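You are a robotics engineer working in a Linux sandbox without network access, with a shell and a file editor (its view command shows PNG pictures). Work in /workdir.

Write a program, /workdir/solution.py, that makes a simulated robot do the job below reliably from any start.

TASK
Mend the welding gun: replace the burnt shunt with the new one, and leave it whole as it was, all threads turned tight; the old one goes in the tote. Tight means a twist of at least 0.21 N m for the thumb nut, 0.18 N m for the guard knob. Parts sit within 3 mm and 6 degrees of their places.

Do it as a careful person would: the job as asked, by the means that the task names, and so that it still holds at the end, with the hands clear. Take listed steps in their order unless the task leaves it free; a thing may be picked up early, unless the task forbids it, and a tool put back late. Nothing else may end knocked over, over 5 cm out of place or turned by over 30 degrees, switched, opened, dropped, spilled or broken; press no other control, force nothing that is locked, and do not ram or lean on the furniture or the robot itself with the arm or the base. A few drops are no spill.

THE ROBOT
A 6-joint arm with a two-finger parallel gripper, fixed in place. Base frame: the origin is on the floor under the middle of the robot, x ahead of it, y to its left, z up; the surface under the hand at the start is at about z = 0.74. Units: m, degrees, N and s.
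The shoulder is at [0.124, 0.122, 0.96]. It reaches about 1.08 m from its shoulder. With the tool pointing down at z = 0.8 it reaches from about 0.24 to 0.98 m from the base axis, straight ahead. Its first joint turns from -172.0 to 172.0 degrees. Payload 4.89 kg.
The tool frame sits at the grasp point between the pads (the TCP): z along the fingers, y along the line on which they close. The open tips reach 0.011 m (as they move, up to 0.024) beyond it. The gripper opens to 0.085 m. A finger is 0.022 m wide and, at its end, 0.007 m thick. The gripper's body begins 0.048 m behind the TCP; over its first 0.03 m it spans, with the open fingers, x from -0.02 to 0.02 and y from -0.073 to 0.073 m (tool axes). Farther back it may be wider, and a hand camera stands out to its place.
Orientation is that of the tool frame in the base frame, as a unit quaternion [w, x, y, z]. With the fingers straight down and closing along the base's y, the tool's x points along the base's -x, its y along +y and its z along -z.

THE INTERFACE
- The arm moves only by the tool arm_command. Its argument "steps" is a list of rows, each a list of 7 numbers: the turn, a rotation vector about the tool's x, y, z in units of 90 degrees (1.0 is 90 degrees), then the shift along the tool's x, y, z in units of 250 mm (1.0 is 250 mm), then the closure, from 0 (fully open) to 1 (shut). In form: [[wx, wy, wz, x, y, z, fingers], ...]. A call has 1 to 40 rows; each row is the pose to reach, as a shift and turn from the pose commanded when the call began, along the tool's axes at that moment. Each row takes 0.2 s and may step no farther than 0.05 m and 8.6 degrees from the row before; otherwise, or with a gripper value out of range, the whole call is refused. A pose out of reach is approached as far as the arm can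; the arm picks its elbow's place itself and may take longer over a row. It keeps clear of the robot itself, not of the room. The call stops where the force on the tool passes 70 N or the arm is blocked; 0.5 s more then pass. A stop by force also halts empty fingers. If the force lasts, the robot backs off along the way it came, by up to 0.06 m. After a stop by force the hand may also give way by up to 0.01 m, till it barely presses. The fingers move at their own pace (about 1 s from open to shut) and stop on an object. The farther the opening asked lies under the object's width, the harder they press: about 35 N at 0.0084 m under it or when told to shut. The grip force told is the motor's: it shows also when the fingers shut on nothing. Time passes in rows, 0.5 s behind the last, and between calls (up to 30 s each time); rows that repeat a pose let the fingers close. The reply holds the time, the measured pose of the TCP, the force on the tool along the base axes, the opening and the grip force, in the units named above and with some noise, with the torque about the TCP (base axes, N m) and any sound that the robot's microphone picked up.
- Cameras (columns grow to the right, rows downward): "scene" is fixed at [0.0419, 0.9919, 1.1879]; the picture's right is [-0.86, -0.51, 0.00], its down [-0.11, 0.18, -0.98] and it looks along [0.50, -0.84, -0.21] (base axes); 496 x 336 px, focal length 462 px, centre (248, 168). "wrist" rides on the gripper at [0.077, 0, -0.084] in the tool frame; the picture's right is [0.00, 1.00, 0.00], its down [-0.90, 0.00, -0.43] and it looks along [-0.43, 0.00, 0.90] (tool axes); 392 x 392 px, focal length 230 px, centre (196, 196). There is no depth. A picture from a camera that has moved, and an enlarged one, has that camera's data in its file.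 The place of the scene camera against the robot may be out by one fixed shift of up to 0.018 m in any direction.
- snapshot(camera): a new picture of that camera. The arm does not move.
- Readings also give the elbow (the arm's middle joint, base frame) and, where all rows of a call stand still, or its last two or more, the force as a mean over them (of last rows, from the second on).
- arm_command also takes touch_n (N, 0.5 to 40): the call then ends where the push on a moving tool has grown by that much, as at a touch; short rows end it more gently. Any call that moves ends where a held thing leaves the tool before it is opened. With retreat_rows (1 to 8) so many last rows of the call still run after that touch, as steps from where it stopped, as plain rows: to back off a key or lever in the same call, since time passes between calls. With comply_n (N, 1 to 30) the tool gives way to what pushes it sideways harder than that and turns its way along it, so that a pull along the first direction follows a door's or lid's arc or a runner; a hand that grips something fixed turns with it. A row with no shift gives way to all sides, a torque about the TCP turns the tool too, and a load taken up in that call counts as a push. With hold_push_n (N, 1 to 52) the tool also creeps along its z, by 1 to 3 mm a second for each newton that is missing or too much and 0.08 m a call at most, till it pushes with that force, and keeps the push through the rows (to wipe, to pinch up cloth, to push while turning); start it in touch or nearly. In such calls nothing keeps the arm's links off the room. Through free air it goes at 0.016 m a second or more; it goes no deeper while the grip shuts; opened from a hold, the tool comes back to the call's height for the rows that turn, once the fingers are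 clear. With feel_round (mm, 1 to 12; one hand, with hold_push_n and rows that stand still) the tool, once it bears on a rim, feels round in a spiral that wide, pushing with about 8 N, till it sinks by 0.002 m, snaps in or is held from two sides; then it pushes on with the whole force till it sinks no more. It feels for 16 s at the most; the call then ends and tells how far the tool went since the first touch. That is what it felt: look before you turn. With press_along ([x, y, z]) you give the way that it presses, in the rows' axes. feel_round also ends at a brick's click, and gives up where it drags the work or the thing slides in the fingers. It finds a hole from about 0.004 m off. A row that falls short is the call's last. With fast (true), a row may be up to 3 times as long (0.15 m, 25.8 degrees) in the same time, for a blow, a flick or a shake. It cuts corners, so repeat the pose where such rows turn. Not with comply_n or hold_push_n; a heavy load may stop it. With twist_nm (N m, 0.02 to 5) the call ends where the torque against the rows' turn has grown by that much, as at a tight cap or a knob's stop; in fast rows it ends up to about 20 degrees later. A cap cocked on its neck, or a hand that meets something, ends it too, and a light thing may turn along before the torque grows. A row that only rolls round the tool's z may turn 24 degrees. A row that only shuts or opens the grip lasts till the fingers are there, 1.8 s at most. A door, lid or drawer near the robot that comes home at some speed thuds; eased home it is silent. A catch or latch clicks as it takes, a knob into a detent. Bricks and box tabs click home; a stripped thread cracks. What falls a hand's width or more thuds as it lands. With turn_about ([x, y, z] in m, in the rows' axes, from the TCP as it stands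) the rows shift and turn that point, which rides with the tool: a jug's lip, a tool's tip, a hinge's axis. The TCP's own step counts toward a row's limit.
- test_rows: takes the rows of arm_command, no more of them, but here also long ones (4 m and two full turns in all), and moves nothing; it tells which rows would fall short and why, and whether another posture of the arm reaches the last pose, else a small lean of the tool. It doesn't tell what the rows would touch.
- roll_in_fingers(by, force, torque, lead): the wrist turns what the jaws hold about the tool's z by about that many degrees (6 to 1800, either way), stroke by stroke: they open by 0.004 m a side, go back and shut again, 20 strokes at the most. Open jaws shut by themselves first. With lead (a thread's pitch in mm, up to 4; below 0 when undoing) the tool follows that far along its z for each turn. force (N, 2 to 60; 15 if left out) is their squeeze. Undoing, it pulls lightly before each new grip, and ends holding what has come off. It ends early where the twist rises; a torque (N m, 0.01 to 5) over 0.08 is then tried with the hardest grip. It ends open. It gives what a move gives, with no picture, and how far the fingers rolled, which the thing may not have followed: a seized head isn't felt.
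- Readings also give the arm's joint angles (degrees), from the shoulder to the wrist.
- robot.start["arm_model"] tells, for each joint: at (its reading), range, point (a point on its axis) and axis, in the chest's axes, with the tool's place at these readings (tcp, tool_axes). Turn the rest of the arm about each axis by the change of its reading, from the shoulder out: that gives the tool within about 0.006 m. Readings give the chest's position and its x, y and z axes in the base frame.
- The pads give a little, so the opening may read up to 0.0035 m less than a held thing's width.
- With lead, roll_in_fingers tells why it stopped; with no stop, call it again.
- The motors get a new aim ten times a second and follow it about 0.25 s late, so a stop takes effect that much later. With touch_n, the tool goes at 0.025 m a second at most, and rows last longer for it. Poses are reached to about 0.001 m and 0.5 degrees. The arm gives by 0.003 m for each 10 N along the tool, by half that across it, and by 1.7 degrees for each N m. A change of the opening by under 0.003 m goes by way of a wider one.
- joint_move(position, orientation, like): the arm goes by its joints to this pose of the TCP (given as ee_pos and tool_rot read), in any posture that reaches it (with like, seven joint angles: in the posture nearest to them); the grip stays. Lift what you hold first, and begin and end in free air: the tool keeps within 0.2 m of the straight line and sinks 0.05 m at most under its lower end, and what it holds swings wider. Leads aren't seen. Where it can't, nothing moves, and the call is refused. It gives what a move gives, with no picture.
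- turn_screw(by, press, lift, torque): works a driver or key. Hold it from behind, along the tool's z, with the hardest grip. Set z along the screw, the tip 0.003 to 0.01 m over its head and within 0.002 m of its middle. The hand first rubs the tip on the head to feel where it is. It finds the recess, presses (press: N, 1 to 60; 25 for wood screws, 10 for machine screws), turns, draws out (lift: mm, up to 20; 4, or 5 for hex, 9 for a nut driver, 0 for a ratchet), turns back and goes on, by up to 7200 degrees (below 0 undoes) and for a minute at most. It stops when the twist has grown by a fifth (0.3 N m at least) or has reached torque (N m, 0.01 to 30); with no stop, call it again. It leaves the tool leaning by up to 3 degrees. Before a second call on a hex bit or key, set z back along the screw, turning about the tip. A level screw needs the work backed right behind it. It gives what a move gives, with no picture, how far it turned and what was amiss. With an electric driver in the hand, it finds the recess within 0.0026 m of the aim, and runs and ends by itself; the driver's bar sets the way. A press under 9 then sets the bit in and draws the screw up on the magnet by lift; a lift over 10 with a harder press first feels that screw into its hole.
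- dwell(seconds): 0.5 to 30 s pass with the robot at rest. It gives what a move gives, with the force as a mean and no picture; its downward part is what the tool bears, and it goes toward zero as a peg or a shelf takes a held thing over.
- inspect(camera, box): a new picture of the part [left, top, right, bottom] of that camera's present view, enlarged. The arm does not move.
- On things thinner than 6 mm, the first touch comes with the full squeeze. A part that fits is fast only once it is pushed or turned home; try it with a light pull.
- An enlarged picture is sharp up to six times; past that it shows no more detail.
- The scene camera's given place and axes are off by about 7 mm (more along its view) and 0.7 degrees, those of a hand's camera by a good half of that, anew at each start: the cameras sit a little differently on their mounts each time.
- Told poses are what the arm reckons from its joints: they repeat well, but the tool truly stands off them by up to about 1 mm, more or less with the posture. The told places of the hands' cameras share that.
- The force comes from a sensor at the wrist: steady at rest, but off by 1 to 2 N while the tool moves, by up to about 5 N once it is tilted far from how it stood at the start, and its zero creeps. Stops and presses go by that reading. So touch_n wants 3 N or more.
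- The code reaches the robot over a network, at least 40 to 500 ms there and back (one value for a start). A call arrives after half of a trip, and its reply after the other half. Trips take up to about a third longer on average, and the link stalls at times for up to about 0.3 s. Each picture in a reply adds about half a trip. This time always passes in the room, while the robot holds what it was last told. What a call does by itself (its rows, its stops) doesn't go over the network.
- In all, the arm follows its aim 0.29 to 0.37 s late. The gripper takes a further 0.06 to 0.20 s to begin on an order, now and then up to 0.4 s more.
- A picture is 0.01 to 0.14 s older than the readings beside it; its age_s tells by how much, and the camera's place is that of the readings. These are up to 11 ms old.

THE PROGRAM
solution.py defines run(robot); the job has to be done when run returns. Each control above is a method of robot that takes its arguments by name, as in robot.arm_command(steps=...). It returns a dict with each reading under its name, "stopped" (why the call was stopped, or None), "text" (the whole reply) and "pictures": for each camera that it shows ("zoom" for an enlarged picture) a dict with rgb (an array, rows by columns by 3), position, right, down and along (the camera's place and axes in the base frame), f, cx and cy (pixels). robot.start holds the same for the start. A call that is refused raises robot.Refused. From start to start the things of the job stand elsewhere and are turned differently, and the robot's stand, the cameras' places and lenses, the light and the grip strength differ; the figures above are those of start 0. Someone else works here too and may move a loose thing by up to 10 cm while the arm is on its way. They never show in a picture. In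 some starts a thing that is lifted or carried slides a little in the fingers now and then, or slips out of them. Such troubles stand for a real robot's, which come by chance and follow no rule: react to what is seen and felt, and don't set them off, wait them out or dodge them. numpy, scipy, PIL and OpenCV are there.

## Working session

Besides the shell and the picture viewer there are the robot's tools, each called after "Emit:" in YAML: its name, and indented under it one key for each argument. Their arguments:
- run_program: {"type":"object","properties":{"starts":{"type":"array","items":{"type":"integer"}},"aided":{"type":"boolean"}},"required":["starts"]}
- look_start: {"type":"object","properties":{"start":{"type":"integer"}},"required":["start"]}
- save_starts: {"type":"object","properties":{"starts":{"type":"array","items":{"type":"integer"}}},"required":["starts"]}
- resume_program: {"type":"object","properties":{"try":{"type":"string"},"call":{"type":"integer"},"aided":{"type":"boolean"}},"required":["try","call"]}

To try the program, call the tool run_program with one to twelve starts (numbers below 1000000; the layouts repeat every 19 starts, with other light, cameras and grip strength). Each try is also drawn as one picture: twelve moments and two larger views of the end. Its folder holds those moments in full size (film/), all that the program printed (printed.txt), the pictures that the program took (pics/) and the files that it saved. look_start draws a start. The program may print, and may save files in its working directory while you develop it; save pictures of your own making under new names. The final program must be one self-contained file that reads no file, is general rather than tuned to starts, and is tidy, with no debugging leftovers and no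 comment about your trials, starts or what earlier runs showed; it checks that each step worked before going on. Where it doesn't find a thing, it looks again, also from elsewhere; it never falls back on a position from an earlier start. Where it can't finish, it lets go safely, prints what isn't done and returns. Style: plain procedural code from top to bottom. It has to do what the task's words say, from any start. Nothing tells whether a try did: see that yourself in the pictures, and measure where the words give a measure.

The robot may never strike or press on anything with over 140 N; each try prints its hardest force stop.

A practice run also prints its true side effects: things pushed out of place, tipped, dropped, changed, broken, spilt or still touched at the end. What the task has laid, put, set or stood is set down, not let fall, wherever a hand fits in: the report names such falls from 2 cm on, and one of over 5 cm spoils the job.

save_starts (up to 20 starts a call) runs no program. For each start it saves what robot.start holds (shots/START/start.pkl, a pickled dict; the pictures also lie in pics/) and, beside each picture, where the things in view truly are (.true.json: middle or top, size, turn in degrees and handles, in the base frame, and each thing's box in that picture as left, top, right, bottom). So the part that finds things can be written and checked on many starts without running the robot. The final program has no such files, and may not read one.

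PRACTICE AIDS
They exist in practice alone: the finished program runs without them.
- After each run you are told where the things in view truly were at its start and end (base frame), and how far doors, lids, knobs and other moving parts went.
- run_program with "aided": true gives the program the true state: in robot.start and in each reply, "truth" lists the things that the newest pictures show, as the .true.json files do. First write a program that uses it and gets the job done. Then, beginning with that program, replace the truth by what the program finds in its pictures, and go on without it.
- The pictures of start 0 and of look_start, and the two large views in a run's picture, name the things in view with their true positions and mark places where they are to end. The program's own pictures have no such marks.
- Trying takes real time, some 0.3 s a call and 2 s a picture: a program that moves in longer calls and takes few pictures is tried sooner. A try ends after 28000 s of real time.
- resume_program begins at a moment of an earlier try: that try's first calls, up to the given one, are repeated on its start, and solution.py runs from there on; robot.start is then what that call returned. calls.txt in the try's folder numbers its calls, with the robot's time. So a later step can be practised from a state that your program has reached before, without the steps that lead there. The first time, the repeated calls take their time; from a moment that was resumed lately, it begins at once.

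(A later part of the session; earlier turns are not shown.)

```bash
cd /workdir; sed -n 860,1290p dev/main.py
```

```text
# ---------------------------------------------------------------- taking and setting down

def shut_on(part):
    """Grip the part; a nut or washer by its flats, since its corners give a poor hold."""
    kind = part.kind
    for remaining in reversed(range(3)):
        set_opening(kind.shut_to)
        width = now.reading["opening"]
        fits = abs(width - kind.width) < 0.005
        if fits and (width < kind.flats or not remaining):
            return
        set_opening(open_width(kind))
        if not fits:
            raise Setback(f"the fingers shut to {1000 * width:.0f} mm, which is not the {part.name}")
        roll(15 if now.reading["joint angles"][6] > -100 else -15, 0.0)


def take_hold(part, hold):
    now.held, now.hold, now.grip, part.on_gun = part, hold, now.reading["opening"], False


def comes_free(part):
    """Try to lift the held part off its stud; where it is fast, ease back and let go."""
    start = now.tool
    if not move(raised(start, part.kind.pin + 0.004), step=0.002, touch_n=6 if part.kind.pitch else 15):
        return True
    move(start)
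    leave_on_gun(part)
    return False


def leave_on_gun(part):
    release()
    part.on_gun, part.place = True, raised(part.seat, part.gap)


def release():
    part, now.held = now.held, None
    part.place = pose(*(now.tool @ now.hold)[:3, 3], heading(now.tool @ now.hold))
    set_opening(open_width(part.kind))


def hover_height(kind):
    """How far above the grasp the fingertips are clear of the part."""
    return kind.size[2] + FINGER_REACH - kind.hold[2, 3] + 0.008


def most_upright(hold):
    """How well the hand could set down a part held so (0 is best), and the least roll about its length then left."""
    def awkwardness(angle):
        x_up, y_up, z_up = (turned(about_x=angle) @ inv(hold))[2, :3]
        return abs(angle) / 180 + 5 * np.clip([-0.35 - x_up, abs(y_up) - 0.4, z_up + 0.64], 0, None).sum()

    return min((awkwardness(angle), angle) for angle in range(-180, 180, 10))


def askew_grasps(part, lying):
    """The tool poses, each with its merit and opening, from which the part can be gripped as it lies."""
    for middle, line, width in part.kind.handles:
        for x, y, z in (lying[:3, :3] @ line, -lying[:3, :3] @ line):
            upright = pointing_down(*apply(lying, middle), np.degrees(np.arctan2(y, x)) + 90)
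            slope = np.degrees(np.arcsin(np.clip(z, -0.5, 0.5)))
            for lean in (0,) if part.kind.is_round else (0, -10, -20, 15, 30):
                tool = upright @ turned(about_x=-slope) @ turned(about_y=lean) @ pose(z=-0.012)
                drawbacks = (0.01 * most_upright(inv(tool) @ lying)[0] + 2e-5 * abs(lean) + 0.1 * abs(middle[0])
                             + 0.2 * max(0.0, abs(z) - 0.6))
                yield ease(part, lying, tool, width + 0.018) - drawbacks, tool, width + 0.018


def fetch(part, lying):
    """Grip a part that lies askew, and stand it on the open bench as upright as the hand can."""
    kind, spot = part.kind, free_spot(part)
    memory = picture_way(part, lying, spot)
    _, grasp, opening = max(askew_grasps(part, lying), key=lambda option: option[0])
    now.blocked.append(grasp)           # should this fail, the hand will come another way
    set_opening(opening)
    travel(grasp @ pose(z=-0.06))
    if lower(grasp):
        move(now.tool @ pose(z=-0.002))
    if norm((now.tool - grasp)[:3, 3]) > 0.014:
        move(grasp @ pose(z=-0.06), step=0.005)
        raise Setback(f"the fingers met something beside the {part.name}")
    set_opening(0.0)
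    start = now.tool
    if now.reading["opening"] > 0.003:
        take_hold(part, inv(start) @ lying)
    doubt = 0.01 + kind.size[0] / 2     # it may swing down in the fingers
    if now.held is None or move(raised(start, carry_height() + doubt - start[2, 3]), step=0.004, touch_n=15):
        move(start, step=0.004, touch_n=15)
        now.held = None
        set_opening(opening)
        move(grasp @ pose(z=-0.06), step=0.005)
        raise Setback(f"the {part.name} did not come away")
    now.blocked.pop()
    part.memory = memory
    left = most_upright(now.hold)[1]
    now.hold = now.hold @ turned(about_x=-left)
    set_down(part, spot, doubt)
    if kind.is_round or abs(left) > 125:
        push_over(part)


def push_over(part):
    """Brush over a part that has just been let go, so that it falls over if it stands on edge or on its head."""
    if part.kind.is_round and now.grip > 0.7 * part.kind.width:     # it was held across its rim
        roll(90 if now.reading["joint angles"][6] > 0 else -90, 0.0)
    height = part.kind.top + 0.007 if part.kind.is_round else 0.025
    pushing = pointing_down(*now.tool[:2, 3], now.gun[2, 3] + height + FINGER_REACH, heading(now.tool))
    move(pushing, step=0.005, touch_n=8)
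    move(pushing @ pose(y=0.04), step=0.005, touch_n=8)


def recover(part):
    """Find a part that has fallen, and see to it that it stands level where the hand can take it."""
    guesses = locate(part)
    places = (level_place(part, guess) for guess in [*guesses, part.memory.place])
    place = next((place for place in places if place is not None), None)
    seated = place is not None and norm((place - part.seat)[:3, 3]) < 0.004
    if place is not None and (part.kind.is_round or seated or place[2, 3] < now.gun[2, 3] + 0.006):
        part.place, part.on_gun = place, seated
    elif place is not None or guesses:
        try:
            fetch(part, guesses[0] if place is None else place)
        except Setback:
            if now.held is part or not seek(part):
                raise
        else:
            if not seek(part, 2):
                raise Setback(f"the {part.name} does not stand level yet")
    elif not seek(part):
        raise Setback(f"the {part.name} is nowhere to be seen")
    part.lost = False


def approach(part, just_seen=False):
    """Bring the open fingers just above the part and measure where it is; give the pose of the grasp."""
    kind = part.kind
    open_for(part)
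    for _ in range(TRIES):
        hover = raised(hand_pose(part, part.place, kind.hold), hover_height(kind))
        travel(hover)
        place = look_closely(part, part.place, 0.012 if kind.is_round or part.on_gun else 0.1)
        if place is None and not just_seen:
            just_seen = not part.on_gun and seek(part)
            if just_seen:
                continue
            part.lost = not part.on_gun
            raise Setback(f"the {part.name} is not where it was")
        part.place = part.place if place is None else place
        grasp = hand_pose(part, part.place, kind.hold)
        if apart(grasp, hover) < 0.015 and abs(wrap(heading(grasp) - heading(hover))) < 20:
            go(raised(grasp, hover_height(kind)))
            return grasp
    raise Setback(f"the {part.name} does not stay in one place")


def reach_down(part, grasp):
    if lower(grasp) and now.tool[2, 3] > grasp[2, 3] + 0.002:
        now.blocked.append(now.tool)
        raise Setback(f"the fingers met something beside the {part.name}")


def new_grip(axis, wrist):
    """Turn the open hand by whole facets to about this wrist angle, with the TCP at the place `axis`."""
    roll(FACET * round((now.reading["joint angles"][6] - wrist) / FACET), axis[2, 3] - now.tool[2, 3])
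    if apart(now.tool, axis) > 0.0008 or tilt(now.tool) > 0.8:
        move(pointing_down(*axis[:3, 3], heading(now.tool)))


def stroke(part, direction):
    """One swing of the wrist on a thread, upward (1) or downward (-1); tell whether the twist stopped it."""
    kind = part.kind
    new_grip(raised(part.seat @ inv(kind.hold), part.gap), direction * SWING)
    shut_on(part)
    turn = now.reading["joint angles"][6] + direction * SWING
    part.gap = min(part.gap + kind.pitch * turn / 360, kind.thread)
    part.place = raised(part.seat, part.gap)
    return roll(turn, kind.pitch * turn / 360, twist_nm=0.3 if direction < 0 else 2.0)


def unscrew(part):
    """Undo it stroke by stroke; near the thread's end, try after each whether it comes away."""
    kind = part.kind
    for _ in range(15):
        stroke(part, 1)
        if part.gap < kind.thread - kind.pitch / 2:
            set_opening(open_width(kind))
            continue
        take_hold(part, kind.hold)
        if comes_free(part):
            return
    raise Setback(f"the {part.name} does not come off its thread")


def record_stud(part):
    """A nut or the knob shows exactly where its stud is, and so where the parts under it belong."""
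    for other in now.parts.values():
        if other.kind.is_round and other.offset[:2] == part.offset[:2]:
            other.seat = pose(*part.place[:2, 3], other.seat[2, 3], now.work_yaw)
    front, rear = (now.parts[name].seat[:3, 3] for name in ("front nut", "rear nut"))
    yaw = np.degrees(np.arctan2(*(rear - front)[1::-1]))
    shunt = now.parts["new shunt"]
    shunt.seat = pose(*(front + rear)[:2] / 2, shunt.seat[2, 3], yaw)


def take(part, destination):
    """Get the part into the hand and clear of its stud."""
    if now.held is part:
        return
    was_lost = part.lost
    if was_lost:
        recover(part)
    part.memory = picture_way(part, part.place, destination)
    reach_down(part, approach(part, was_lost))
    part.memory.place, on_gun = part.place, part.on_gun
    if on_gun and part.kind.pitch:
        record_stud(part)
        unscrew(part)
    else:
        shut_on(part)
        take_hold(part, part.kind.hold)
        if on_gun and not comes_free(part):
            raise Setback(f"the {part.name} sticks on its studs")


def foot_height(place):
    """How far the held part's underside is above this place."""
    return (now.tool @ now.hold)[2, 3] - place[2, 3]


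def set_down(part, place, doubt=0.0):
    """Lower the held part till it bears, and let go only if that is at about the place's height."""
    goal = hand_pose(part, place, now.hold)
    sag = 0.01 + 0.12 * part.kind.size[0] + doubt       # how much lower it may hang if it has slid
    travel(raised(goal, sag + 0.005))
    if not lower(raised(goal, -0.008 - doubt)) or foot_height(place) > sag:
        now.blocked.append(now.tool)
        raise Setback(f"the {part.name} found no level place to stand")
    release()
    part.place[2, 3] = place[2, 3]


def park(part):
    """Lay the part aside; the rear washer has its shortest way to the transformer's top."""
    spot = pose(*apply(now.gun, SHELF), now.work_yaw)
    if part.name != "rear washer" or any(apart(spot, tool) < 0.03 for tool in now.blocked):
        spot = free_spot(part)
    take(part, spot)
    set_down(part, spot)
    rise()


def discard(part):
    """Lay the part in the tote, which is looked at again from just above its rim."""
    tote = now.parts["tote"]
    take(part, tote.place)
    now.aside = tote.name
    for _ in range(TRIES):
        travel(raised(hand_pose(part, tote.place, now.hold), TOTE.top + 0.025))
        place = look_closely(tote, tote.place, 0.12)
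        if place is None:
            seek(tote)
            continue
        moved, tote.place = apart(place, tote.place), place
        if moved < 0.008:
            set_down(part, raised(place, TOTE_FLOOR))
            rise()
            break
    now.aside = None
    if now.held is part:
        raise Setback("the tote does not stay in one place")
    place = look_closely(part, part.place, 0.03)
    if place is None or apart(place, tote.place) > 0.04:
        raise Setback(f"the {part.name} is not seen in the tote")


# ---------------------------------------------------------------- putting together

def measure_hold(part):
    """See how the part sits in the fingers; where it has not slid, only its sideways place is in doubt."""
    usual = now.tool @ part.kind.hold
    place = look_closely(part, now.tool @ now.hold, 0.012, (0.002, -0.001, -0.004, -0.007, -0.01))
    if place is None or tilt(place @ inv(usual)) > 8:
        raise Setback(f"the {part.name} does not sit well in the fingers")
    if part.kind.is_round and tilt(place @ inv(usual)) < 3.5 and abs(place[2, 3] - usual[2, 3]) < 0.002:
        level = look_closely(part, usual, 0.012)
        place = place if level is None else level
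    now.hold = inv(now.tool) @ place


def slip_on(part):
    """Lower the held part over its stud, as far as its seat or the start of its thread."""
    kind = part.kind
    rest = raised(part.seat, kind.thread if kind.pitch else 0.0)
    margin = 0.002 if kind.pitch else 0.003
    for _ in range(3):
        travel(raised(hand_pose(part, part.seat, now.hold), kind.pin + 0.008 + 0.04 * kind.size[0]))
        measure_hold(part)
        goal = hand_pose(part, rest, now.hold)
        go(raised(goal, part.seat[2, 3] + kind.pin + 0.005 - rest[2, 3]))
        lower(raised(goal, -0.005))
        if foot_height(rest) > margin:
            command([[0] * 6] * 5, hold_push_n=8, feel_round=4)
            if foot_height(rest) > margin:
                move(raised(now.tool, 0.002))
                lower(raised(now.tool, -foot_height(rest) - 0.005))
        if abs(foot_height(rest)) <= margin:
            return
        go(raised(now.tool, kind.pin + 0.014 - foot_height(part.seat)), step=0.004)
    raise Setback(f"the {part.name} does not go onto its stud")


def start_thread(part):
    """Turn the held part back and then on under a light push, and try it with a light pull."""
    for wrist in (-SWING, SWING):
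        axis = pose(*(now.tool @ now.hold)[:3, 3])
        goal = axis @ pose(yaw=now.reading["joint angles"][6] - wrist) @ inv(axis) @ now.tool
        move(goal, pivot=now.hold[:3, 3], hold_push_n=5)
    part.gap = part.kind.thread - part.kind.pitch * 2 * SWING / 360
    if comes_free(part):
        raise Setback(f"the {part.name} did not take on its thread")


def tighten(part):
    """Run it down by quick strokes; the last turns are made by feel, till the twist is reached twice over."""
    kind = part.kind
    seated = part.seat @ inv(kind.hold)
    while part.gap > 1.5 * kind.pitch:
        stopped = stroke(part, -1)
        set_opening(open_width(kind))
        if stopped:
            break
    reached = 0
    for _ in range(12):
        new_grip(raised(seated, min(part.gap, kind.pitch) / 2), 0)
        reading = note(now.robot.roll_in_fingers(by=720, force=20, torque=kind.torque, lead=1000 * kind.pitch))
        set_opening(open_width(kind))
        reached = reached + 1 if "rose to the torque" in reading["text"] else 0
        if reached == 2:
            part.gap = 0.0
            return
    raise Setback(f"the {part.name} does not get tight")


def check_seat(part):
    """Look whether the part sits where it belongs."""
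    kind = part.kind
    go(raised(now.tool, hover_height(kind)))
    travel(raised(hand_pose(part, part.seat, kind.hold), hover_height(kind)))
    place = look_closely(part, part.seat, 0.006, (0.0, 0.003))
    if place is None or norm(place[:3, 3] - part.seat[:3, 3]) > 0.003 or tilt(place) > 5:
        raise Setback(f"the {part.name} is not seen on its seat")
    part.place = part.seat


def fit(part):
    kind = part.kind
    if now.held is part:
        park(part)
    if not part.on_gun:
        take(part, part.seat)
        slip_on(part)
        if kind.pitch:
            start_thread(part)
        else:
            leave_on_gun(part)
    elif kind.pitch:
        reach_down(part, approach(part))
    if kind.pitch:
        tighten(part)
    check_seat(part)


# ---------------------------------------------------------------- the job

def persist(action, *arguments):
    """Carry out one step, beginning anew from above after a setback."""
    for attempt in range(TRIES):
        try:
            if attempt and now.gun is not None:
                rise()
            return action(*arguments)
        except Setback as why:
            if attempt == TRIES - 1:
                raise
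            print(f"Trying again: {why}.")


def withdraw():
    """Set down whatever is held and take the hand up and away from the gun."""
    if now.held is not None:
        persist(park, now.held)
    rise()
    travel(pointing_down(*apply(now.gun, (-0.05, 0, 0.3)), now.work_yaw))


def run(robot):
    start = robot.start
    now.robot, now.closure, now.held, now.gun, now.aside, now.blocked = robot, 0.0, None, None, None, []
    note(start)
    now.shoulder = np.add(start["chest position"], start["arm_model"]["point"][0])
    now.lens = make_view(start["pictures"]["wrist"])
    now.mount, now.camera_error = inv(now.tool) @ now.lens.told, np.eye(4)
    now.parts = {name: Record(name=name, kind=kind, offset=offset, place=None, gap=0.0, lost=False,
                              on_gun=name not in ("new shunt", "tote"))
                 for name, kind, offset in PARTS}

    fasteners = ["knob", "guard", "front nut", "rear nut", "front washer", "rear washer"]
    steps = [("find the gun, the tote and the new shunt", survey)]
    steps += [(f"take off the {name}", park, now.parts[name]) for name in fasteners]
    steps += [("lay the burnt shunt in the tote", discard, now.parts["burnt shunt"])]
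    steps += [(f"fit the {name}", fit, now.parts[name]) for name in ["new shunt", *reversed(fasteners)]]
    try:
        while steps:
            persist(*steps[0][1:])
            print(f"Done: {steps.pop(0)[0]}.")
    except (Setback, robot.Refused) as why:
        print(f"Stopped: {why}. Not done: {'; '.join(step[0] for step in steps)}.")
    try:
        if now.gun is not None:
            withdraw()
    except (Setback, robot.Refused) as why:
        print(f"The hand could not be taken clear: {why}.")
```

```bash
cd /workdir; cat dev/harness.py; cat dev/build.sh; cat dev/ed.py
```

```text
# ================= development harness (never part of the final file) =================
import pickle as _pk
_LOG = []
import builtins as _bi
_F = open("log.txt", "w")
def print(*a):
    _bi.print(*a, file=_F, flush=True)
    if not str(a[0]).startswith(("   ", "Done")): _bi.print(*a)
    if str(a[0]).startswith("Done"):
        _bi.print(f"   STATE at call {now.robot.n}", file=_F, flush=True)
        st = {k: getattr(now, k) for k in ("gun", "work_yaw", "mount", "camera_error", "shoulder", "closure")}
        st["parts"] = {n: {k: getattr(p, k) for k in ("place", "seat", "gap", "lost", "on_gun")} for n, p in now.parts.items()}
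        _pk.dump(st, open(f"state_{now.robot.n}.pkl", "wb"))
class _Proxy:
    def __init__(self, robot):
        self._r = robot; self.start = robot.start; self.Refused = robot.Refused; self.truth = robot.start.get("truth"); self.n = 0
    def __getattr__(self, name):
        f = getattr(self._r, name)
        def call(**kw):
            r = f(**kw); self.n += 1
            if r.get("truth"): self.truth = r["truth"]
            if "ee_pos" in r:
                o = {k: v for k, v in kw.items() if k != "steps"}
                extra = [l for l in r["text"].split("\n") if not l.startswith(("time_s", "ee_pos", "tool_rot", "force", "mean force", "wrist_t", "opening", "grip_f", "joint", "elbow", "chest"))]
                q = r["tool_rot"]; R = Rotation.from_quat([*q[1:], q[0]]).as_matrix()
                print(f"   #{self.n} t{r['time_s']:.0f} {name[:4]}{len(kw.get('steps', []))} {o or ''} p{r['ee_pos']} h{heading(R):.1f} tl{tilt(R):.1f} j7 {r['joint angles'][6]} F{r.get('mean force', r['force'])} Tz{r['wrist_torque'][2]} o{r['opening']}", " | ".join(extra).replace("the force on the tool changed by as much as was asked","TOUCH").replace("; the commanded pose now lies on the row's line, as far along as the tool got","")[:300])
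            return r
        return call
def _truth(kind, place):
    key = {id(KNOB): "knob", id(NUT): "nut", id(WASHER): "washer", id(GUARD): "shunt guard", id(NEW_SHUNT): "new shunt", id(BURNT_SHUNT): "burnt", id(TOTE): "tote"}[id(kind)]
    out = []
    for t in now.robot.truth or []:
        if key in t["name"]:
            c = np.array(t.get("centre", t.get("top")), float); c[2] = t["foot_top_z"][0] if "foot_top_z" in t else c[2] - 0.004
            out.append((norm(c - place[:3, 3]), np.round((place[:3, 3] - c) * 1e3, 1).tolist(), round(float(wrap(heading(place) - t["yaw"] - (0 if kind is TOTE else 90), 180)), 1), t.get("tilt")))
    return min(out, key=lambda o: o[0])[1:] if out else None
_refine, _candidates, _hand_view, _run, _calibrate, _measure_hold, _find = refine, candidates, hand_view, run, calibrate, measure_hold, find
def hand_view(picture, tool, opening):
    view = _hand_view(picture, tool, opening); view.index = len(_LOG)
    _LOG.append(dict(n=now.robot.n, pic=picture, tool=tool, opening=opening, error=now.camera_error, truth=now.robot.truth, fits=[], asks=[]))
    return view
def candidates(view, kind, near, radius, swing):
    c = _candidates(view, kind, near, radius, swing); now.scores.update({id(p): s for s, p in c}); now.keep += c; return c
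def refine(view, kind, place, free):
    r = _refine(view, kind, place, free); now.tried.append((now.scores[id(place)], *r)); return r
def find(view, part, near, radius, swing=90, lifts=(0.0,)):
    now.scores, now.tried, now.keep = {}, [], []
    place = _find(view, part, near, radius, swing, lifts)
    name = [k for k, v in globals().items() if v is part.kind and k.isupper()][0]
    _LOG[view.index]["asks"].append((name, near, radius, swing, lifts, place, view.camera, view.seen > 0.5))
    show = [t for t in now.tried if t[1] is place] or now.tried[:1]
    rest = max([min(1, t[0] / max(t[3], .01)) + t[2] for t in now.tried if show and apart(t[1], show[0][1]) > 0.002] + [0])
    for s, p, sup, vis in show:
        _LOG[view.index]["fits"].append((name, p))
        print(f"   @{view.index} {part.name} {'OK' if place is not None else 'NONE'} r{radius:.3f} free={len(lifts) > 1} score{s:.2f} sup{sup:.2f} vis{vis:.2f} merit{min(1, s / max(vis, .01)) + sup:.2f} next{rest:.2f} at{np.round(p[:3, 3], 4).tolist()} h{heading(p):.1f} tl{tilt(p):.1f} err{_truth(part.kind, p)}")
    if not show: print(f"   @{view.index} {part.name} NONE no candidates")
    return place
def calibrate():
    v = _calibrate(); e = now.camera_error
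    print("   CAL", np.round(e[:3, 3] * 1e3, 1), np.round(Rotation.from_matrix(e[:3, :3]).as_rotvec(degrees=True), 2), "gun", np.round(now.gun[:3, 3], 4), round(heading(now.gun), 2), _truth(GUARD, now.parts["guard"].seat))
    return v
def measure_hold(part):
    _measure_hold(part); d = now.hold @ inv(part.kind.hold)
    print("   HOLD", part.name, np.round((now.hold - part.kind.hold)[:3, 3] * 1e3, 1), np.round(Rotation.from_matrix(d[:3, :3]).as_rotvec(degrees=True), 1))
_locate, _askew = locate, askew_grasps
_DROPS = []
def _true_all(part):
    key = {"knob": "knob", "guard": "shunt guard", "burnt shunt": "burnt", "new shunt": "new shunt"}.get(part.name, part.name.split()[-1])
    return [(np.round(apply(inv(now.gun), t["centre"]), 3).tolist(), round(float(wrap(t["yaw"] + 90 - heading(now.gun)))), t.get("tilt")) for t in now.robot.truth or [] if key in t["name"] and "centre" in t]
def locate(part):
    g = _locate(part)
    _DROPS.append(dict(name=part.name, before=[v.index for v in part.memory.views], after=list(range(len(_LOG) - 4, len(_LOG))), ends=part.memory.ends, place=part.memory.place, gun=now.gun, truth=now.robot.truth, guesses=g))
    _pk.dump(_DROPS, open("drops.pkl", "wb"))
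    print("   LOCATE", part.name, [(np.round(apply(inv(now.gun) @ p, (0, 0, part.kind.size[2] / 2)), 3).tolist(), np.round(Rotation.from_matrix((inv(now.gun) @ p)[:3, :3]).as_euler("xyz", degrees=True)).tolist()) for p in g], "TRUE", _true_all(part))
    return g
def askew_grasps(part, lying):
    o = list(_askew(part, lying)); m, tool, w = max(o, key=lambda o: o[0]); r = inv(now.gun) @ tool
    print("   FETCH", part.name, "merit", round(m, 4), "tcp", np.round(r[:3, 3], 3).tolist(), "h", round(heading(r)), "tilt", round(tilt(r)), "w", w, "upright", np.round(most_upright(inv(tool) @ lying), 2))
    return o
import os as _os, random as _random
_RNG = _random.Random(_os.urandom(4))
_STRESS = {}
_INJ = Record(left=None, count=0)
_take_hold, _command = take_hold, command
def take_hold(part, hold):
    _take_hold(part, hold)
    p, longest = _STRESS.get(part.name.split()[-1], (0, 0))
    _INJ.left = _RNG.uniform(0.03, longest) if _INJ.count < 4 and not part.lost and _RNG.random() < p else None
def command(rows, **options):
    if now.held is not None and _INJ.left is not None and "hold_push_n" not in options:
        steps = norm(np.diff(np.vstack([[0, 0, 0], np.array(rows)[:, 3:]]), axis=0), axis=1).cumsum()
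        if steps[-1] > _INJ.left:
            k = int(np.argmax(steps > _INJ.left)); part = now.held
            wide = float(1 - open_width(part.kind) / FULL_OPENING)
            out = [[*(np.divide(row[:3], 90)), *(np.divide(row[3:], 0.25)), now.closure if i < k else wide] for i, row in enumerate((rows + rows[-1:] * 2)[:min(40, k + 2)])]
            note(now.robot.arm_command(steps=np.array(out).tolist(), **options))
            print("DROP", part.name, "at", np.round(apply(inv(now.gun) @ now.tool @ now.hold, (0, 0, 0)), 3))
            now.held, _INJ.left = None, None; _INJ.count += 1
            part.place, part.lost = pose(*now.tool[:2, 3], now.gun[2, 3], heading(now.tool @ now.hold)), True
            set_opening(open_width(part.kind))
            _command([[0, 0, 0, 0, 0, -0.003]] * 3)
            raise Setback(f"the {part.name} was let go on purpose")
        _INJ.left -= steps[-1]
    return _command(rows, **options)
def run(robot):
    try:
        _run(_Proxy(robot))
    finally:
        _pk.dump(_LOG, open("log.pkl", "wb"))
#!/bin/sh
cd /workdir/dev
if [ "$1" = final ]; then cp main.py ../solution.py; else cat main.py harness.py > ../solution.py; fi
python -m py_compile ../solution.py && rm -rf ../__pycache__
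class Ed:
    def __init__(self, path='main.py'):
        self.path = path; self.s = open(path).read()
    def rep(self, old, new):
        assert self.s.count(old) == 1, (self.s.count(old), old)
        self.s = self.s.replace(old, new)
    def func(self, name, new):
        import re
        m = re.search(r'^def ' + name + r'\(.*?(?=^\S|\Z)', self.s, re.S | re.M) if False else None
        i = self.s.index('\ndef ' + name + '(') + 1
        j = self.s.find('\n\n\n', i)
        j = len(self.s) if j < 0 else j + 1
        self.s = self.s[:i] + new.lstrip('\n') + (self.s[j:] if new.strip() else self.s[j + 2:])
    def save(self):
        open(self.path, 'w').write(self.s)
```

Emit:
run_program:
  starts: [2,3,6,10,11,12,13,14]
  aided: true

```text
start 2: the program ran to its end; ended at 2639 s after 1191 calls; force stops 0; side effects: none; picture: runs/035_start2/film.png
truly, at the start (base frame, m): new shunt middle [0.273, 0.724, 0.761], turned 18.0 degrees; shunt guard middle [0.467, 0.467, 0.844], turned -45.0 degrees; guard knob middle [0.503, 0.43, 0.872], turned -45.0 degrees; burnt shunt middle [0.467, 0.467, 0.831], turned -45.0 degrees; tote top [0.82, 0.239, 0.744], turned -59.0 degrees
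truly, at the end (base frame, m): 
DROP burnt shunt at [ 0.05  -0.296  0.151]
Trying again: the burnt shunt was let go on purpose.
DROP front washer at [-0.065  0.     0.089]
Trying again: the front washer was let go on purpose.
DROP guard at [-0.093  0.061  0.15 ]
Trying again: the guard was let go on purpose.
Trying again: the guard does not stand level yet.
Trying again: the guard does not stand level yet.
Trying again: the guard does not stand level yet.
Trying again: the guard does not stand level yet.
Trying again: the hand met something on its way.
Trying again: the guard is not where it was.
Trying again: the fingers met something beside the guard.
Trying again: the guard is not where it was.
Trying again: the fingers met something beside the guard.
Trying again: the fingers met something beside the guard.
Stopped: the guard is not where it was. Not done: fit the guard; fit the knob.

start 3: the program ran to its end; ended at 4146 s after 1833 calls; force stops 0; side effects: none; picture: runs/035_start3/film.png
truly, at the start (base frame, m): new shunt middle [0.683, 0.112, 0.761], turned -92.0 degrees; shunt guard middle [0.66, -0.15, 0.844], turned -90.0 degrees; guard knob middle [0.66, -0.202, 0.872], turned -90.0 degrees; burnt shunt middle [0.66, -0.15, 0.831], turned -90.0 degrees; tote top [0.788, -0.469, 0.744], turned -119.0 degrees
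truly, at the end (base frame, m): new shunt middle [0.661, -0.151, 0.831], turned -90.0 degrees; pressure washer middle [0.596, -0.15, 0.821], turned 122.0 degrees; shunt guard middle [0.662, -0.152, 0.852], turned -85.0 degrees; guard knob middle [0.421, -0.182, 0.751], turned -91.0 degrees; burnt shunt middle [0.784, -0.47, 0.765], turned -29.0 degrees; tote top [0.788, -0.469, 0.744], turned -119.0 degrees; leaflet middle [0.972, -0.083, 0.873], turned -97.0 degrees
Trying again: the rear nut slipped out of the fingers.
Trying again: the front washer slipped out of the fingers.
DROP front washer at [-0.065 -0.     0.107]
Trying again: the front washer was let go on purpose.
Trying again: the front washer slipped out of the fingers.
DROP front washer at [-0.104 -0.056  0.107]
Trying again: the front washer was let go on purpose.
DROP front washer at [-0.109 -0.058  0.107]
Trying again: the front washer was let go on purpose.
DROP front washer at [-0.104 -0.051  0.107]
Trying again: the front washer was let go on purpose.
Trying again: the front nut slipped out of the fingers.
Trying again: the knob is not where it was.
Trying again: the hand met something on its way.
Trying again: the fingers met something beside the knob.
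Trying again: the fingers met something beside the knob.
Trying again: the fingers met something beside the knob.
Trying again: the fingers met something beside the knob.
Trying again: the hand met something on its way.
Trying again: the fingers met something beside the knob.
Trying again: the fingers met something beside the knob.
Trying again: the fingers met something beside the knob.
Trying again: the fingers met something beside the knob.
Stopped: the knob did not come away. Not done: fit the knob.

start 6: the program ran to its end; ended at 1646 s after 835 calls; force stops 0; side effects: none; picture: runs/035_start6/film.png
truly, at the start (base frame, m): new shunt middle [0.645, 0.183, 0.761], turned -89.0 degrees; shunt guard middle [0.61, -0.05, 0.844], turned -90.0 degrees; guard knob middle [0.61, -0.102, 0.872], turned -90.0 degrees; burnt shunt middle [0.61, -0.05, 0.831], turned -90.0 degrees; tote top [0.808, -0.295, 0.744], turned -119.0 degrees
truly, at the end (base frame, m): new shunt middle [0.611, -0.05, 0.831], turned -91.0 degrees; pressure washer middle [0.545, -0.051, 0.821], turned -53.0 degrees; pressure washer middle [0.675, -0.05, 0.821], turned -107.0 degrees; shunt guard middle [0.539, -0.371, 0.756], turned -90.0 degrees; thumb nut middle [0.675, -0.05, 0.835], turned -150.0 degrees; thumb nut middle [0.419, 0.195, 0.754], turned -166.0 degrees; guard knob middle [0.42, -0.172, 0.751], turned -56.0 degrees; burnt shunt middle [0.804, -0.295, 0.765], turned -29.0 degrees; tote top [0.808, -0.295, 0.744], turned -119.0 degrees; leaflet middle [0.868, 0.06, 0.873], turned -96.0 degrees
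DROP front washer at [-0.17   0.     0.108]
Trying again: the front washer was let go on purpose.
DROP rear nut at [0.009 0.053 0.15 ]
Trying again: the rear nut was let go on purpose.
Trying again: the front nut is not where it was.
Trying again: the front nut did not take on its thread.
Trying again: the front nut slipped out of the fingers.
Trying again: the fingers shut to 7 mm, which is not the front nut.
Trying again: the front nut is not where it was.
Trying again: the front nut is not where it was.
Trying again: the front nut is not where it was.
Trying again: the front nut is not where it was.
Trying again: the front nut is not where it was.
Trying again: the front nut is not where it was.
Trying again: the front nut is not where it was.
Stopped: the front nut is not where it was. Not done: fit the front nut; fit the guard; fit the knob.

start 10: the program ran to its end; ended at 2097 s after 828 calls; force stops 0; side effects: none; picture: runs/035_start10/film.png
truly, at the start (base frame, m): new shunt middle [0.715, -0.283, 0.761], turned 69.0 degrees; shunt guard middle [0.502, -0.502, 0.844], turned -135.0 degrees; guard knob middle [0.465, -0.539, 0.872], turned -135.0 degrees; burnt shunt middle [0.502, -0.502, 0.831], turned -135.0 degrees; tote top [0.294, -0.848, 0.744], turned -161.0 degrees
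truly, at the end (base frame, m): new shunt middle [0.503, -0.501, 0.831], turned 45.0 degrees; shunt guard middle [0.502, -0.501, 0.844], turned -135.0 degrees; guard knob middle [0.465, -0.539, 0.872], turned -147.0 degrees; burnt shunt middle [0.295, -0.846, 0.765], turned -71.0 degrees; tote top [0.294, -0.848, 0.744], turned -161.0 degrees; leaflet middle [0.772, -0.701, 0.873], turned -132.0 degrees
DROP burnt shunt at [ 0.036 -0.197  0.151]
Trying again: the burnt shunt was let go on purpose.
DROP new shunt at [-0.001  0.     0.15 ]
Trying again: the new shunt was let go on purpose.

start 11: the program ran to its end; ended at 3032 s after 1647 calls; force stops 0; side effects: none; picture: runs/035_start11/film.png
truly, at the start (base frame, m): new shunt middle [0.095, 0.628, 0.761], turned 164.0 degrees; shunt guard middle [0.396, 0.608, 0.844], turned -45.0 degrees; guard knob middle [0.433, 0.572, 0.872], turned -45.0 degrees; burnt shunt middle [0.396, 0.608, 0.831], turned -45.0 degrees; tote top [0.716, 0.462, 0.744], turned -19.0 degrees
truly, at the end (base frame, m): new shunt middle [0.396, 0.608, 0.831], turned -45.0 degrees; pressure washer middle [0.319, 0.555, 0.765], turned -38.0 degrees; shunt guard middle [0.396, 0.608, 0.844], turned 135.0 degrees; guard knob middle [0.433, 0.572, 0.872], turned -95.0 degrees; burnt shunt middle [0.717, 0.46, 0.765], turned -109.0 degrees; tote top [0.716, 0.462, 0.744], turned -19.0 degrees
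DROP front washer at [-0.171 -0.     0.106]
Trying again: the front washer was let go on purpose.
Trying again: the rear washer is not where it was.
Trying again: the rear washer slipped out of the fingers.
DROP rear washer at [0.07  0.032 0.107]
Trying again: the rear washer was let go on purpose.
DROP front washer at [-0.065 -0.     0.107]
Trying again: the front washer was let go on purpose.
Trying again: the fingers met something beside the front washer.
Trying again: the fingers met something beside the front washer.
Trying again: the fingers met something beside the front washer.
Trying again: the fingers met something beside the front washer.
Trying again: the fingers met something beside the front washer.
Trying again: the fingers met something beside the front washer.
Trying again: the fingers met something beside the front washer.
Trying again: the hand met something on its way.
Trying again: the hand met something on its way.
DROP front washer at [-0.066  0.001  0.15 ]
Trying again: the front washer was let go on purpose.
Trying again: the guard slipped out of the fingers.

start 12: the program ran to its end; ended at 2127 s after 904 calls; force stops 0; side effects: none; picture: runs/035_start12/film.png
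truly, at the start (base frame, m): new shunt middle [0.34, 0.773, 0.761], turned -34.0 degrees; shunt guard middle [0.467, 0.537, 0.844], turned -45.0 degrees; guard knob middle [0.503, 0.501, 0.872], turned -45.0 degrees; burnt shunt middle [0.467, 0.537, 0.831], turned -45.0 degrees; tote top [0.753, 0.366, 0.744], turned -29.0 degrees
truly, at the end (base frame, m): shunt guard middle [0.467, 0.537, 0.844], turned -45.0 degrees; guard knob middle [0.503, 0.501, 0.872], turned -97.0 degrees; burnt shunt middle [0.753, 0.363, 0.765], turned 61.0 degrees; tote top [0.753, 0.366, 0.744], turned -29.0 degrees
DROP rear washer at [0.068 0.105 0.089]
Trying again: the rear washer was let go on purpose.
DROP guard at [-0.27   0.139  0.112]
Trying again: the guard was let go on purpose.
DROP guard at [-0.     0.     0.151]
Trying again: the guard was let go on purpose.
Trying again: the fingers met something beside the guard.

start 13: the program ran to its end; ended at 1303 s after 644 calls; force stops 0; side effects: none; picture: runs/035_start13/film.png
truly, at the start (base frame, m): new shunt middle [0.248, 0.574, 0.761], turned -155.0 degrees; pressure washer middle [0.491, 0.421, 0.821], turned -45.0 degrees; pressure washer middle [0.583, 0.513, 0.821], turned -45.0 degrees; shunt guard middle [0.537, 0.467, 0.844], turned -45.0 degrees; guard knob middle [0.574, 0.43, 0.872], turned -45.0 degrees; burnt shunt middle [0.537, 0.467, 0.831], turned -45.0 degrees; tote top [0.843, 0.225, 0.744], turned -34.0 degrees
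truly, at the end (base frame, m): new shunt middle [0.248, 0.574, 0.761], turned -155.0 degrees; pressure washer middle [0.491, 0.421, 0.821], turned -45.0 degrees; pressure washer middle [0.583, 0.513, 0.821], turned -45.0 degrees; shunt guard middle [0.538, 0.467, 0.844], turned -45.0 degrees; guard knob middle [0.489, 0.248, 0.756], turned 45.0 degrees; burnt shunt middle [0.537, 0.467, 0.831], turned -45.0 degrees; tote top [0.843, 0.225, 0.744], turned -34.0 degrees; leaflet middle [0.681, 0.737, 0.873], turned -40.0 degrees
Trying again: the knob slipped out of the fingers.
Trying again: the knob does not stand level yet.
Trying again: the knob does not stand level yet.
Trying again: the knob did not come away.
Trying again: the knob did not come away.
Trying again: the knob did not come away.
Trying again: the knob did not come away.
Trying again: the hand met something on its way.
Trying again: the hand met something on its way.
Trying again: the hand met something on its way.
Trying again: the hand met something on its way.
Stopped: the hand met something on its way. Not done: take off the knob; take off the guard; take off the front nut; take off the rear nut; take off the front washer; take off the rear washer; lay the burnt shunt in the tote; fit the new shunt; fit the rear washer; fit the front washer; fit the rear nut; fit the front nut; fit the guard; fit the knob.

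start 14: the program ran to its end; ended at 2175 s after 960 calls; force stops 0; side effects: none; picture: runs/035_start14/film.png
truly, at the start (base frame, m): new shunt middle [0.233, 0.729, 0.761], turned 0.0 degrees; shunt guard middle [0.467, 0.537, 0.844], turned -45.0 degrees; guard knob middle [0.503, 0.501, 0.872], turned -45.0 degrees; burnt shunt middle [0.467, 0.537, 0.831], turned -45.0 degrees; tote top [0.782, 0.331, 0.744], turned -48.0 degrees
truly, at the end (base frame, m): 
DROP guard at [-0.066  0.034  0.15 ]
Trying again: the guard was let go on purpose.
Trying again: the guard does not stand level yet.
Trying again: the guard does not stand level yet.
Trying again: the fingers met something beside the guard.
Trying again: the guard is not where it was.
Trying again: the fingers met something beside the guard.
Trying again: the fingers met something beside the guard.
Trying again: the fingers met something beside the guard.
Trying again: the fingers met something beside the guard.
Trying again: the fingers met something beside the guard.
Trying again: the fingers met something beside the guard.
Stopped: the fingers met something beside the guard. Not done: fit the guard; fit the knob.
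```

```bash
cd /workdir; grep -v "^   #" runs/035_start13/log.txt | cut -c1-260 | head -80
```

```text
   @0 guard OK r0.300 free=True score0.82 sup0.86 vis1.00 merit1.68 next1.14 at[0.5368, 0.4643, 0.8319] h44.9 tl0.7 err([-0.2, -2.7, 3.9], -0.1, 0)
   CAL [2.3 1.1 3.4] [ 0.12 -0.06  0.06] gun [0.5379 0.4668 0.7407] 44.88 ([0.9, -0.2, 0.7], -0.1, 0)
   @5 tote OK r0.550 free=False score0.91 sup0.91 vis0.93 merit1.89 next1.43 at[0.8402, 0.2245, 0.7407] h-33.6 tl0.0 err([-2.8, -0.5, 0.7], 0.4, None)
   @6 tote NONE r0.550 free=False score0.49 sup0.49 vis1.00 merit0.98 next1.05 at[0.4637, 0.4995, 0.7407] h-43.4 tl0.0 err([-379.3, 274.5, 0.7], -9.4, None)
   @5 new shunt NONE r0.550 free=False score0.56 sup0.33 vis1.00 merit0.89 next0.96 at[0.8555, 0.2851, 0.7407] h-31.8 tl0.0 err([607.5, -288.9, 0.7], 33.2, 0)
   @6 new shunt OK r0.550 free=False score0.95 sup1.00 vis1.00 merit1.95 next1.18 at[0.249, 0.5748, 0.7407] h115.3 tl0.0 err([1.0, 0.8, 0.7], 0.3, 0)
Done: find the gun, the tote and the new shunt.
   STATE at call 28
   @11 knob OK r0.012 free=False score0.86 sup0.93 vis1.00 merit1.79 next0.00 at[0.5748, 0.4299, 0.8617] h-135.1 tl0.0 err([0.8, -0.1, 0.7], -0.1, 0)
Trying again: the knob slipped out of the fingers.
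   LOCATE knob [([-0.194, -0.099, 0.01], [0.0, 0.0, 180.0]), ([-0.003, -0.022, 0.13], [0.0, 0.0, 180.0]), ([0.001, 0.008, 0.035], [0.0, 0.0, 180.0])] TRUE [([-0.189, -0.102, 0.015], 122, 90)]
   @16 knob NONE r0.025 free=True score0.44 sup0.50 vis1.00 merit0.94 next0.92 at[0.4699, 0.2624, 0.7567] h-135.5 tl16.3 err([-6.1, 1.4, 21.7], 57.5, 90)
   @17 knob NONE r0.025 free=True score0.51 sup0.28 vis1.00 merit0.79 next0.83 at[0.5787, 0.4518, 0.8552] h-135.2 tl8.4 err([102.7, 190.8, 120.2], 57.8, 90)
   @18 knob NONE no candidates
   @19 knob NONE r0.025 free=True score0.48 sup0.25 vis1.00 merit0.73 next0.78 at[0.5882, 0.4482, 0.8578] h-135.2 tl6.8 err([112.2, 187.2, 122.8], 57.8, 90)
   FETCH knob merit 0.0097 tcp [-0.194, -0.099, 0.022] h 180 tilt 0 w 0.053000000000000005 upright [0. 0.]
   @24 knob NONE r0.252 free=False score0.46 sup0.24 vis1.00 merit0.70 next0.81 at[0.4382, 0.4734, 0.7407] h-135.1 tl0.0 err([-52.8, 223.4, 5.7], 88.9, 90)
   @25 knob NONE r0.384 free=False score0.57 sup0.76 vis1.00 merit1.33 next1.13 at[0.6702, 0.4708, 0.7407] h-135.1 tl0.0 err([179.2, 220.8, 5.7], 88.9, 90)
Trying again: the knob does not stand level yet.
   LOCATE knob [([-0.187, -0.129, 0.01], [0.0, 0.0, 180.0]), ([-0.164, -0.109, 0.005], [0.0, 0.0, 180.0]), ([-0.062, -0.283, 0.13], [0.0, 0.0, 180.0])] TRUE [([-0.186, -0.12, 0.015], 91, 90)]
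   @30 knob NONE no candidates
   @31 knob NONE no candidates
   @32 knob NONE no candidates
   @33 knob NONE r0.025 free=True score0.43 sup0.53 vis1.00 merit0.96 next0.00 at[0.4896, 0.2411, 0.751] h-136.6 tl19.7 err([-1.4, -8.9, 16.0], 87.4, 90)
   FETCH knob merit 0.0097 tcp [-0.187, -0.129, 0.022] h 180 tilt 0 w 0.053000000000000005 upright [0. 0.]
   @38 knob NONE r0.252 free=False score0.51 sup0.38 vis1.00 merit0.89 next0.76 at[0.4424, 0.4682, 0.7407] h-134.9 tl0.0 err([-46.6, 220.2, 5.7], -89.9, 90)
   @39 knob NONE r0.384 free=False score0.55 sup0.38 vis1.00 merit0.93 next1.31 at[0.4341, 0.4614, 0.7407] h-134.9 tl0.0 err([-54.9, 213.4, 5.7], -89.9, 90)
Trying again: the knob does not stand level yet.
   LOCATE knob [([-0.037, -0.277, 0.11], [0.0, 0.0, 180.0]), ([0.05, -0.41, 0.005], [0.0, 0.0, 180.0]), ([0.031, -0.387, 0.03], [0.0, 0.0, 180.0])] TRUE [([-0.189, -0.12, 0.015], 90, 90)]
   @44 knob NONE no candidates
   @45 knob NONE no candidates
   @46 knob NONE no candidates
   @47 knob NONE r0.025 free=True score0.42 sup0.51 vis1.00 merit0.93 next0.85 at[0.4871, 0.2466, 0.7391] h-135.1 tl2.3 err([-1.9, -1.4, 4.1], 89.9, 90)
   FETCH knob merit 0.0096 tcp [-0.037, -0.277, 0.122] h 180 tilt 0 w 0.053000000000000005 upright [0. 0.]
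   @52 knob NONE r0.252 free=False score0.50 sup0.39 vis1.00 merit0.89 next0.97 at[0.4433, 0.4688, 0.7407] h-134.9 tl0.0 err([-45.7, 220.8, 5.7], -89.9, 90)
   @53 knob NONE r0.384 free=False score0.57 sup0.79 vis1.00 merit1.36 next1.01 at[0.6695, 0.4706, 0.7407] h-134.9 tl0.0 err([180.5, 222.6, 5.7], -89.9, 90)
   @54 knob NONE r0.360 free=False score0.48 sup0.39 vis1.00 merit0.87 next1.05 at[0.4883, 0.5003, 0.7407] h-134.9 tl0.0 err([-0.7, 252.3, 5.7], -89.9, 90)
   @55 knob NONE r0.360 free=False score0.51 sup0.68 vis1.00 merit1.19 next0.98 at[0.5017, 0.3949, 0.7407] h-134.9 tl0.0 err([12.7, 146.9, 5.7], -89.9, 90)
   @56 knob NONE r0.384 free=False score0.51 sup0.58 vis1.00 merit1.09 next1.08 at[0.6108, 0.5234, 0.7407] h-134.9 tl0.0 err([121.8, 275.4, 5.7], -89.9, 90)
   @57 knob NONE r0.384 free=False score0.56 sup0.53 vis1.00 merit1.09 next0.90 at[0.5134, 0.4921, 0.7407] h-134.9 tl0.0 err([24.4, 244.1, 5.7], -89.9, 90)
   @58 knob NONE r0.360 free=False score0.54 sup0.47 vis1.00 merit1.01 next1.23 at[0.1606, 0.1175, 0.7407] h-134.9 tl0.0 err([-328.4, -130.5, 5.7], -89.9, 90)
Trying again: the knob did not come away.
   LOCATE knob [([-0.007, -0.306, 0.065], [0.0, 0.0, 180.0]), ([0.023, -0.319, 0.025], [0.0, 0.0, 180.0]), ([-0.037, -0.298, 0.105], [0.0, 0.0, 180.0])] TRUE [([-0.189, -0.12, 0.015], 90, 90)]
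   @63 knob NONE no candidates
   @64 knob NONE no candidates
   @65 knob NONE no candidates
   @66 knob NONE no candidates
   FETCH knob merit 0.0096 tcp [-0.007, -0.306, 0.077] h 180 tilt 0 w 0.053000000000000005 upright [0. 0.]
   @71 knob NONE r0.252 free=False score0.50 sup0.35 vis1.00 merit0.85 next0.97 at[0.4431, 0.4685, 0.7407] h-134.9 tl0.0 err([-45.9, 220.5, 5.7], -89.9, 90)
   @72 knob NONE r0.384 free=False score0.57 sup0.82 vis1.00 merit1.39 next0.95 at[0.6697, 0.4704, 0.7407] h-134.9 tl0.0 err([180.7, 222.4, 5.7], -89.9, 90)
   @73 knob NONE r0.360 free=False score0.52 sup0.64 vis1.00 merit1.16 next1.11 at[0.4117, 0.4668, 0.7407] h-134.9 tl0.0 err([-77.3, 218.8, 5.7], -89.9, 90)
   @74 knob NONE r0.360 free=False score0.51 sup0.68 vis1.00 merit1.19 next1.05 at[0.5023, 0.3944, 0.7407] h-134.9 tl0.0 err([13.3, 146.4, 5.7], -89.9, 90)
   @75 knob NONE r0.384 free=False score0.50 sup0.44 vis1.00 merit0.95 next1.02 at[0.6124, 0.5249, 0.7407] h-134.9 tl0.0 err([123.4, 276.9, 5.7], -89.9, 90)
   @76 knob NONE r0.384 free=False score0.55 sup0.53 vis1.00 merit1.07 next1.14 at[0.5104, 0.488, 0.7407] h-134.9 tl0.0 err([21.4, 240.0, 5.7], -89.9, 90)
   @77 knob NONE r0.360 free=False score0.56 sup0.66 vis0.82 merit1.34 next1.12 at[0.6695, 0.4695, 0.7407] h-134.9 tl0.0 err([180.5, 221.5, 5.7], -89.9, 90)
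Trying again: the knob did not come away.
   LOCATE knob [([-0.007, -0.306, 0.065], [0.0, 0.0, 180.0]), ([0.02, -0.321, 0.025], [0.0, 0.0, 180.0]), ([-0.035, -0.292, 0.105], [0.0, 0.0, 180.0])] TRUE [([-0.189, -0.12, 0.015], 90, 90)]
   @82 knob NONE no candidates
   @83 knob NONE no candidates
   @84 knob NONE no candidates
   @85 knob NONE r0.025 free=True score0.40 sup0.43 vis1.00 merit0.83 next0.00 at[0.4861, 0.247, 0.7375] h-134.9 tl6.5 err([-2.9, -1.0, 2.5], -89.9, 90)
   FETCH knob merit 0.0093 tcp [-0.007, -0.306, 0.077] h 150 tilt 0 w 0.053000000000000005 upright [0. 0.]
   @90 knob NONE r0.252 free=False score0.52 sup0.25 vis1.00 merit0.77 next1.10 at[0.4251, 0.4505, 0.7407] h-134.9 tl0.0 err([-63.9, 202.5, 5.7], -89.9, 90)
   @91 knob NONE r0.384 free=False score0.54 sup0.28 vis1.00 merit0.82 next1.23 at[0.4333, 0.4617, 0.7407] h-134.9 tl0.0 err([-55.7, 213.7, 5.7], -89.9, 90)
   @92 knob NONE r0.360 free=False score0.55 sup0.51 vis1.00 merit1.07 next1.08 at[0.49, 0.4987, 0.7407] h-134.9 tl0.0 err([1.0, 250.7, 5.7], -89.9, 90)
   @93 knob NONE r0.360 free=False score0.49 sup0.62 vis1.00 merit1.11 next1.10 at[0.5021, 0.3946, 0.7407] h-134.9 tl0.0 err([13.1, 146.6, 5.7], -89.9, 90)
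   @94 knob NONE r0.384 free=False score0.49 sup0.36 vis1.00 merit0.85 next1.09 at[0.5806, 0.4953, 0.7407] h-134.9 tl0.0 err([91.6, 247.3, 5.7], -89.9, 90)
   @95 knob NONE r0.384 free=False score0.54 sup0.32 vis1.00 merit0.86 next1.01 at[0.5168, 0.4919, 0.7407] h-134.9 tl0.0 err([27.8, 243.9, 5.7], -89.9, 90)
   @96 knob NONE r0.360 free=False score0.56 sup0.46 vis1.00 merit1.02 next1.36 at[0.161, 0.1175, 0.7407] h-134.9 tl0.0 err([-328.0, -130.5, 5.7], -89.9, 90)
Trying again: the knob did not come away.
   LOCATE knob [([-0.018, -0.304, 0.08], [0.0, 0.0, 180.0]), ([0.012, -0.317, 0.035], [0.0, 0.0, 180.0]), ([-0.045, -0.289, 0.115], [0.0, 0.0, 180.0])] TRUE [([-0.189, -0.12, 0.015], 90, 90)]
   @101 knob NONE no candidates
   @102 knob NONE no candidates
   @103 knob NONE no candidates
   @104 knob NONE no candidates
   FETCH knob merit 0.0087 tcp [-0.018, -0.304, 0.092] h -150 tilt 0 w 0.053000000000000005 upright [0. 0.]
   @109 knob NONE r0.252 free=False score0.56 sup0.33 vis1.00 merit0.89 next1.01 at[0.4431, 0.4684, 0.7407] h-134.9 tl0.0 err([-45.9, 220.4, 5.7], -89.9, 90)
   @110 knob NONE r0.384 free=False score0.55 sup0.79 vis1.00 merit1.34 next1.08 at[0.6698, 0.4702, 0.7407] h-134.9 tl0.0 err([180.8, 222.2, 5.7], -89.9, 90)
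   @111 knob NONE r0.360 free=False score0.55 sup0.57 vis1.00 merit1.12 next1.03 at[0.4899, 0.4982, 0.7407] h-134.9 tl0.0 err([0.9, 250.2, 5.7], -89.9, 90)
   @112 knob NONE r0.360 free=False score0.52 sup0.43 vis1.00 merit0.95 next1.15 at[0.4467, 0.4684, 0.7407] h-134.9 tl0.0 err([-42.3, 220.4, 5.7], -89.9, 90)
```

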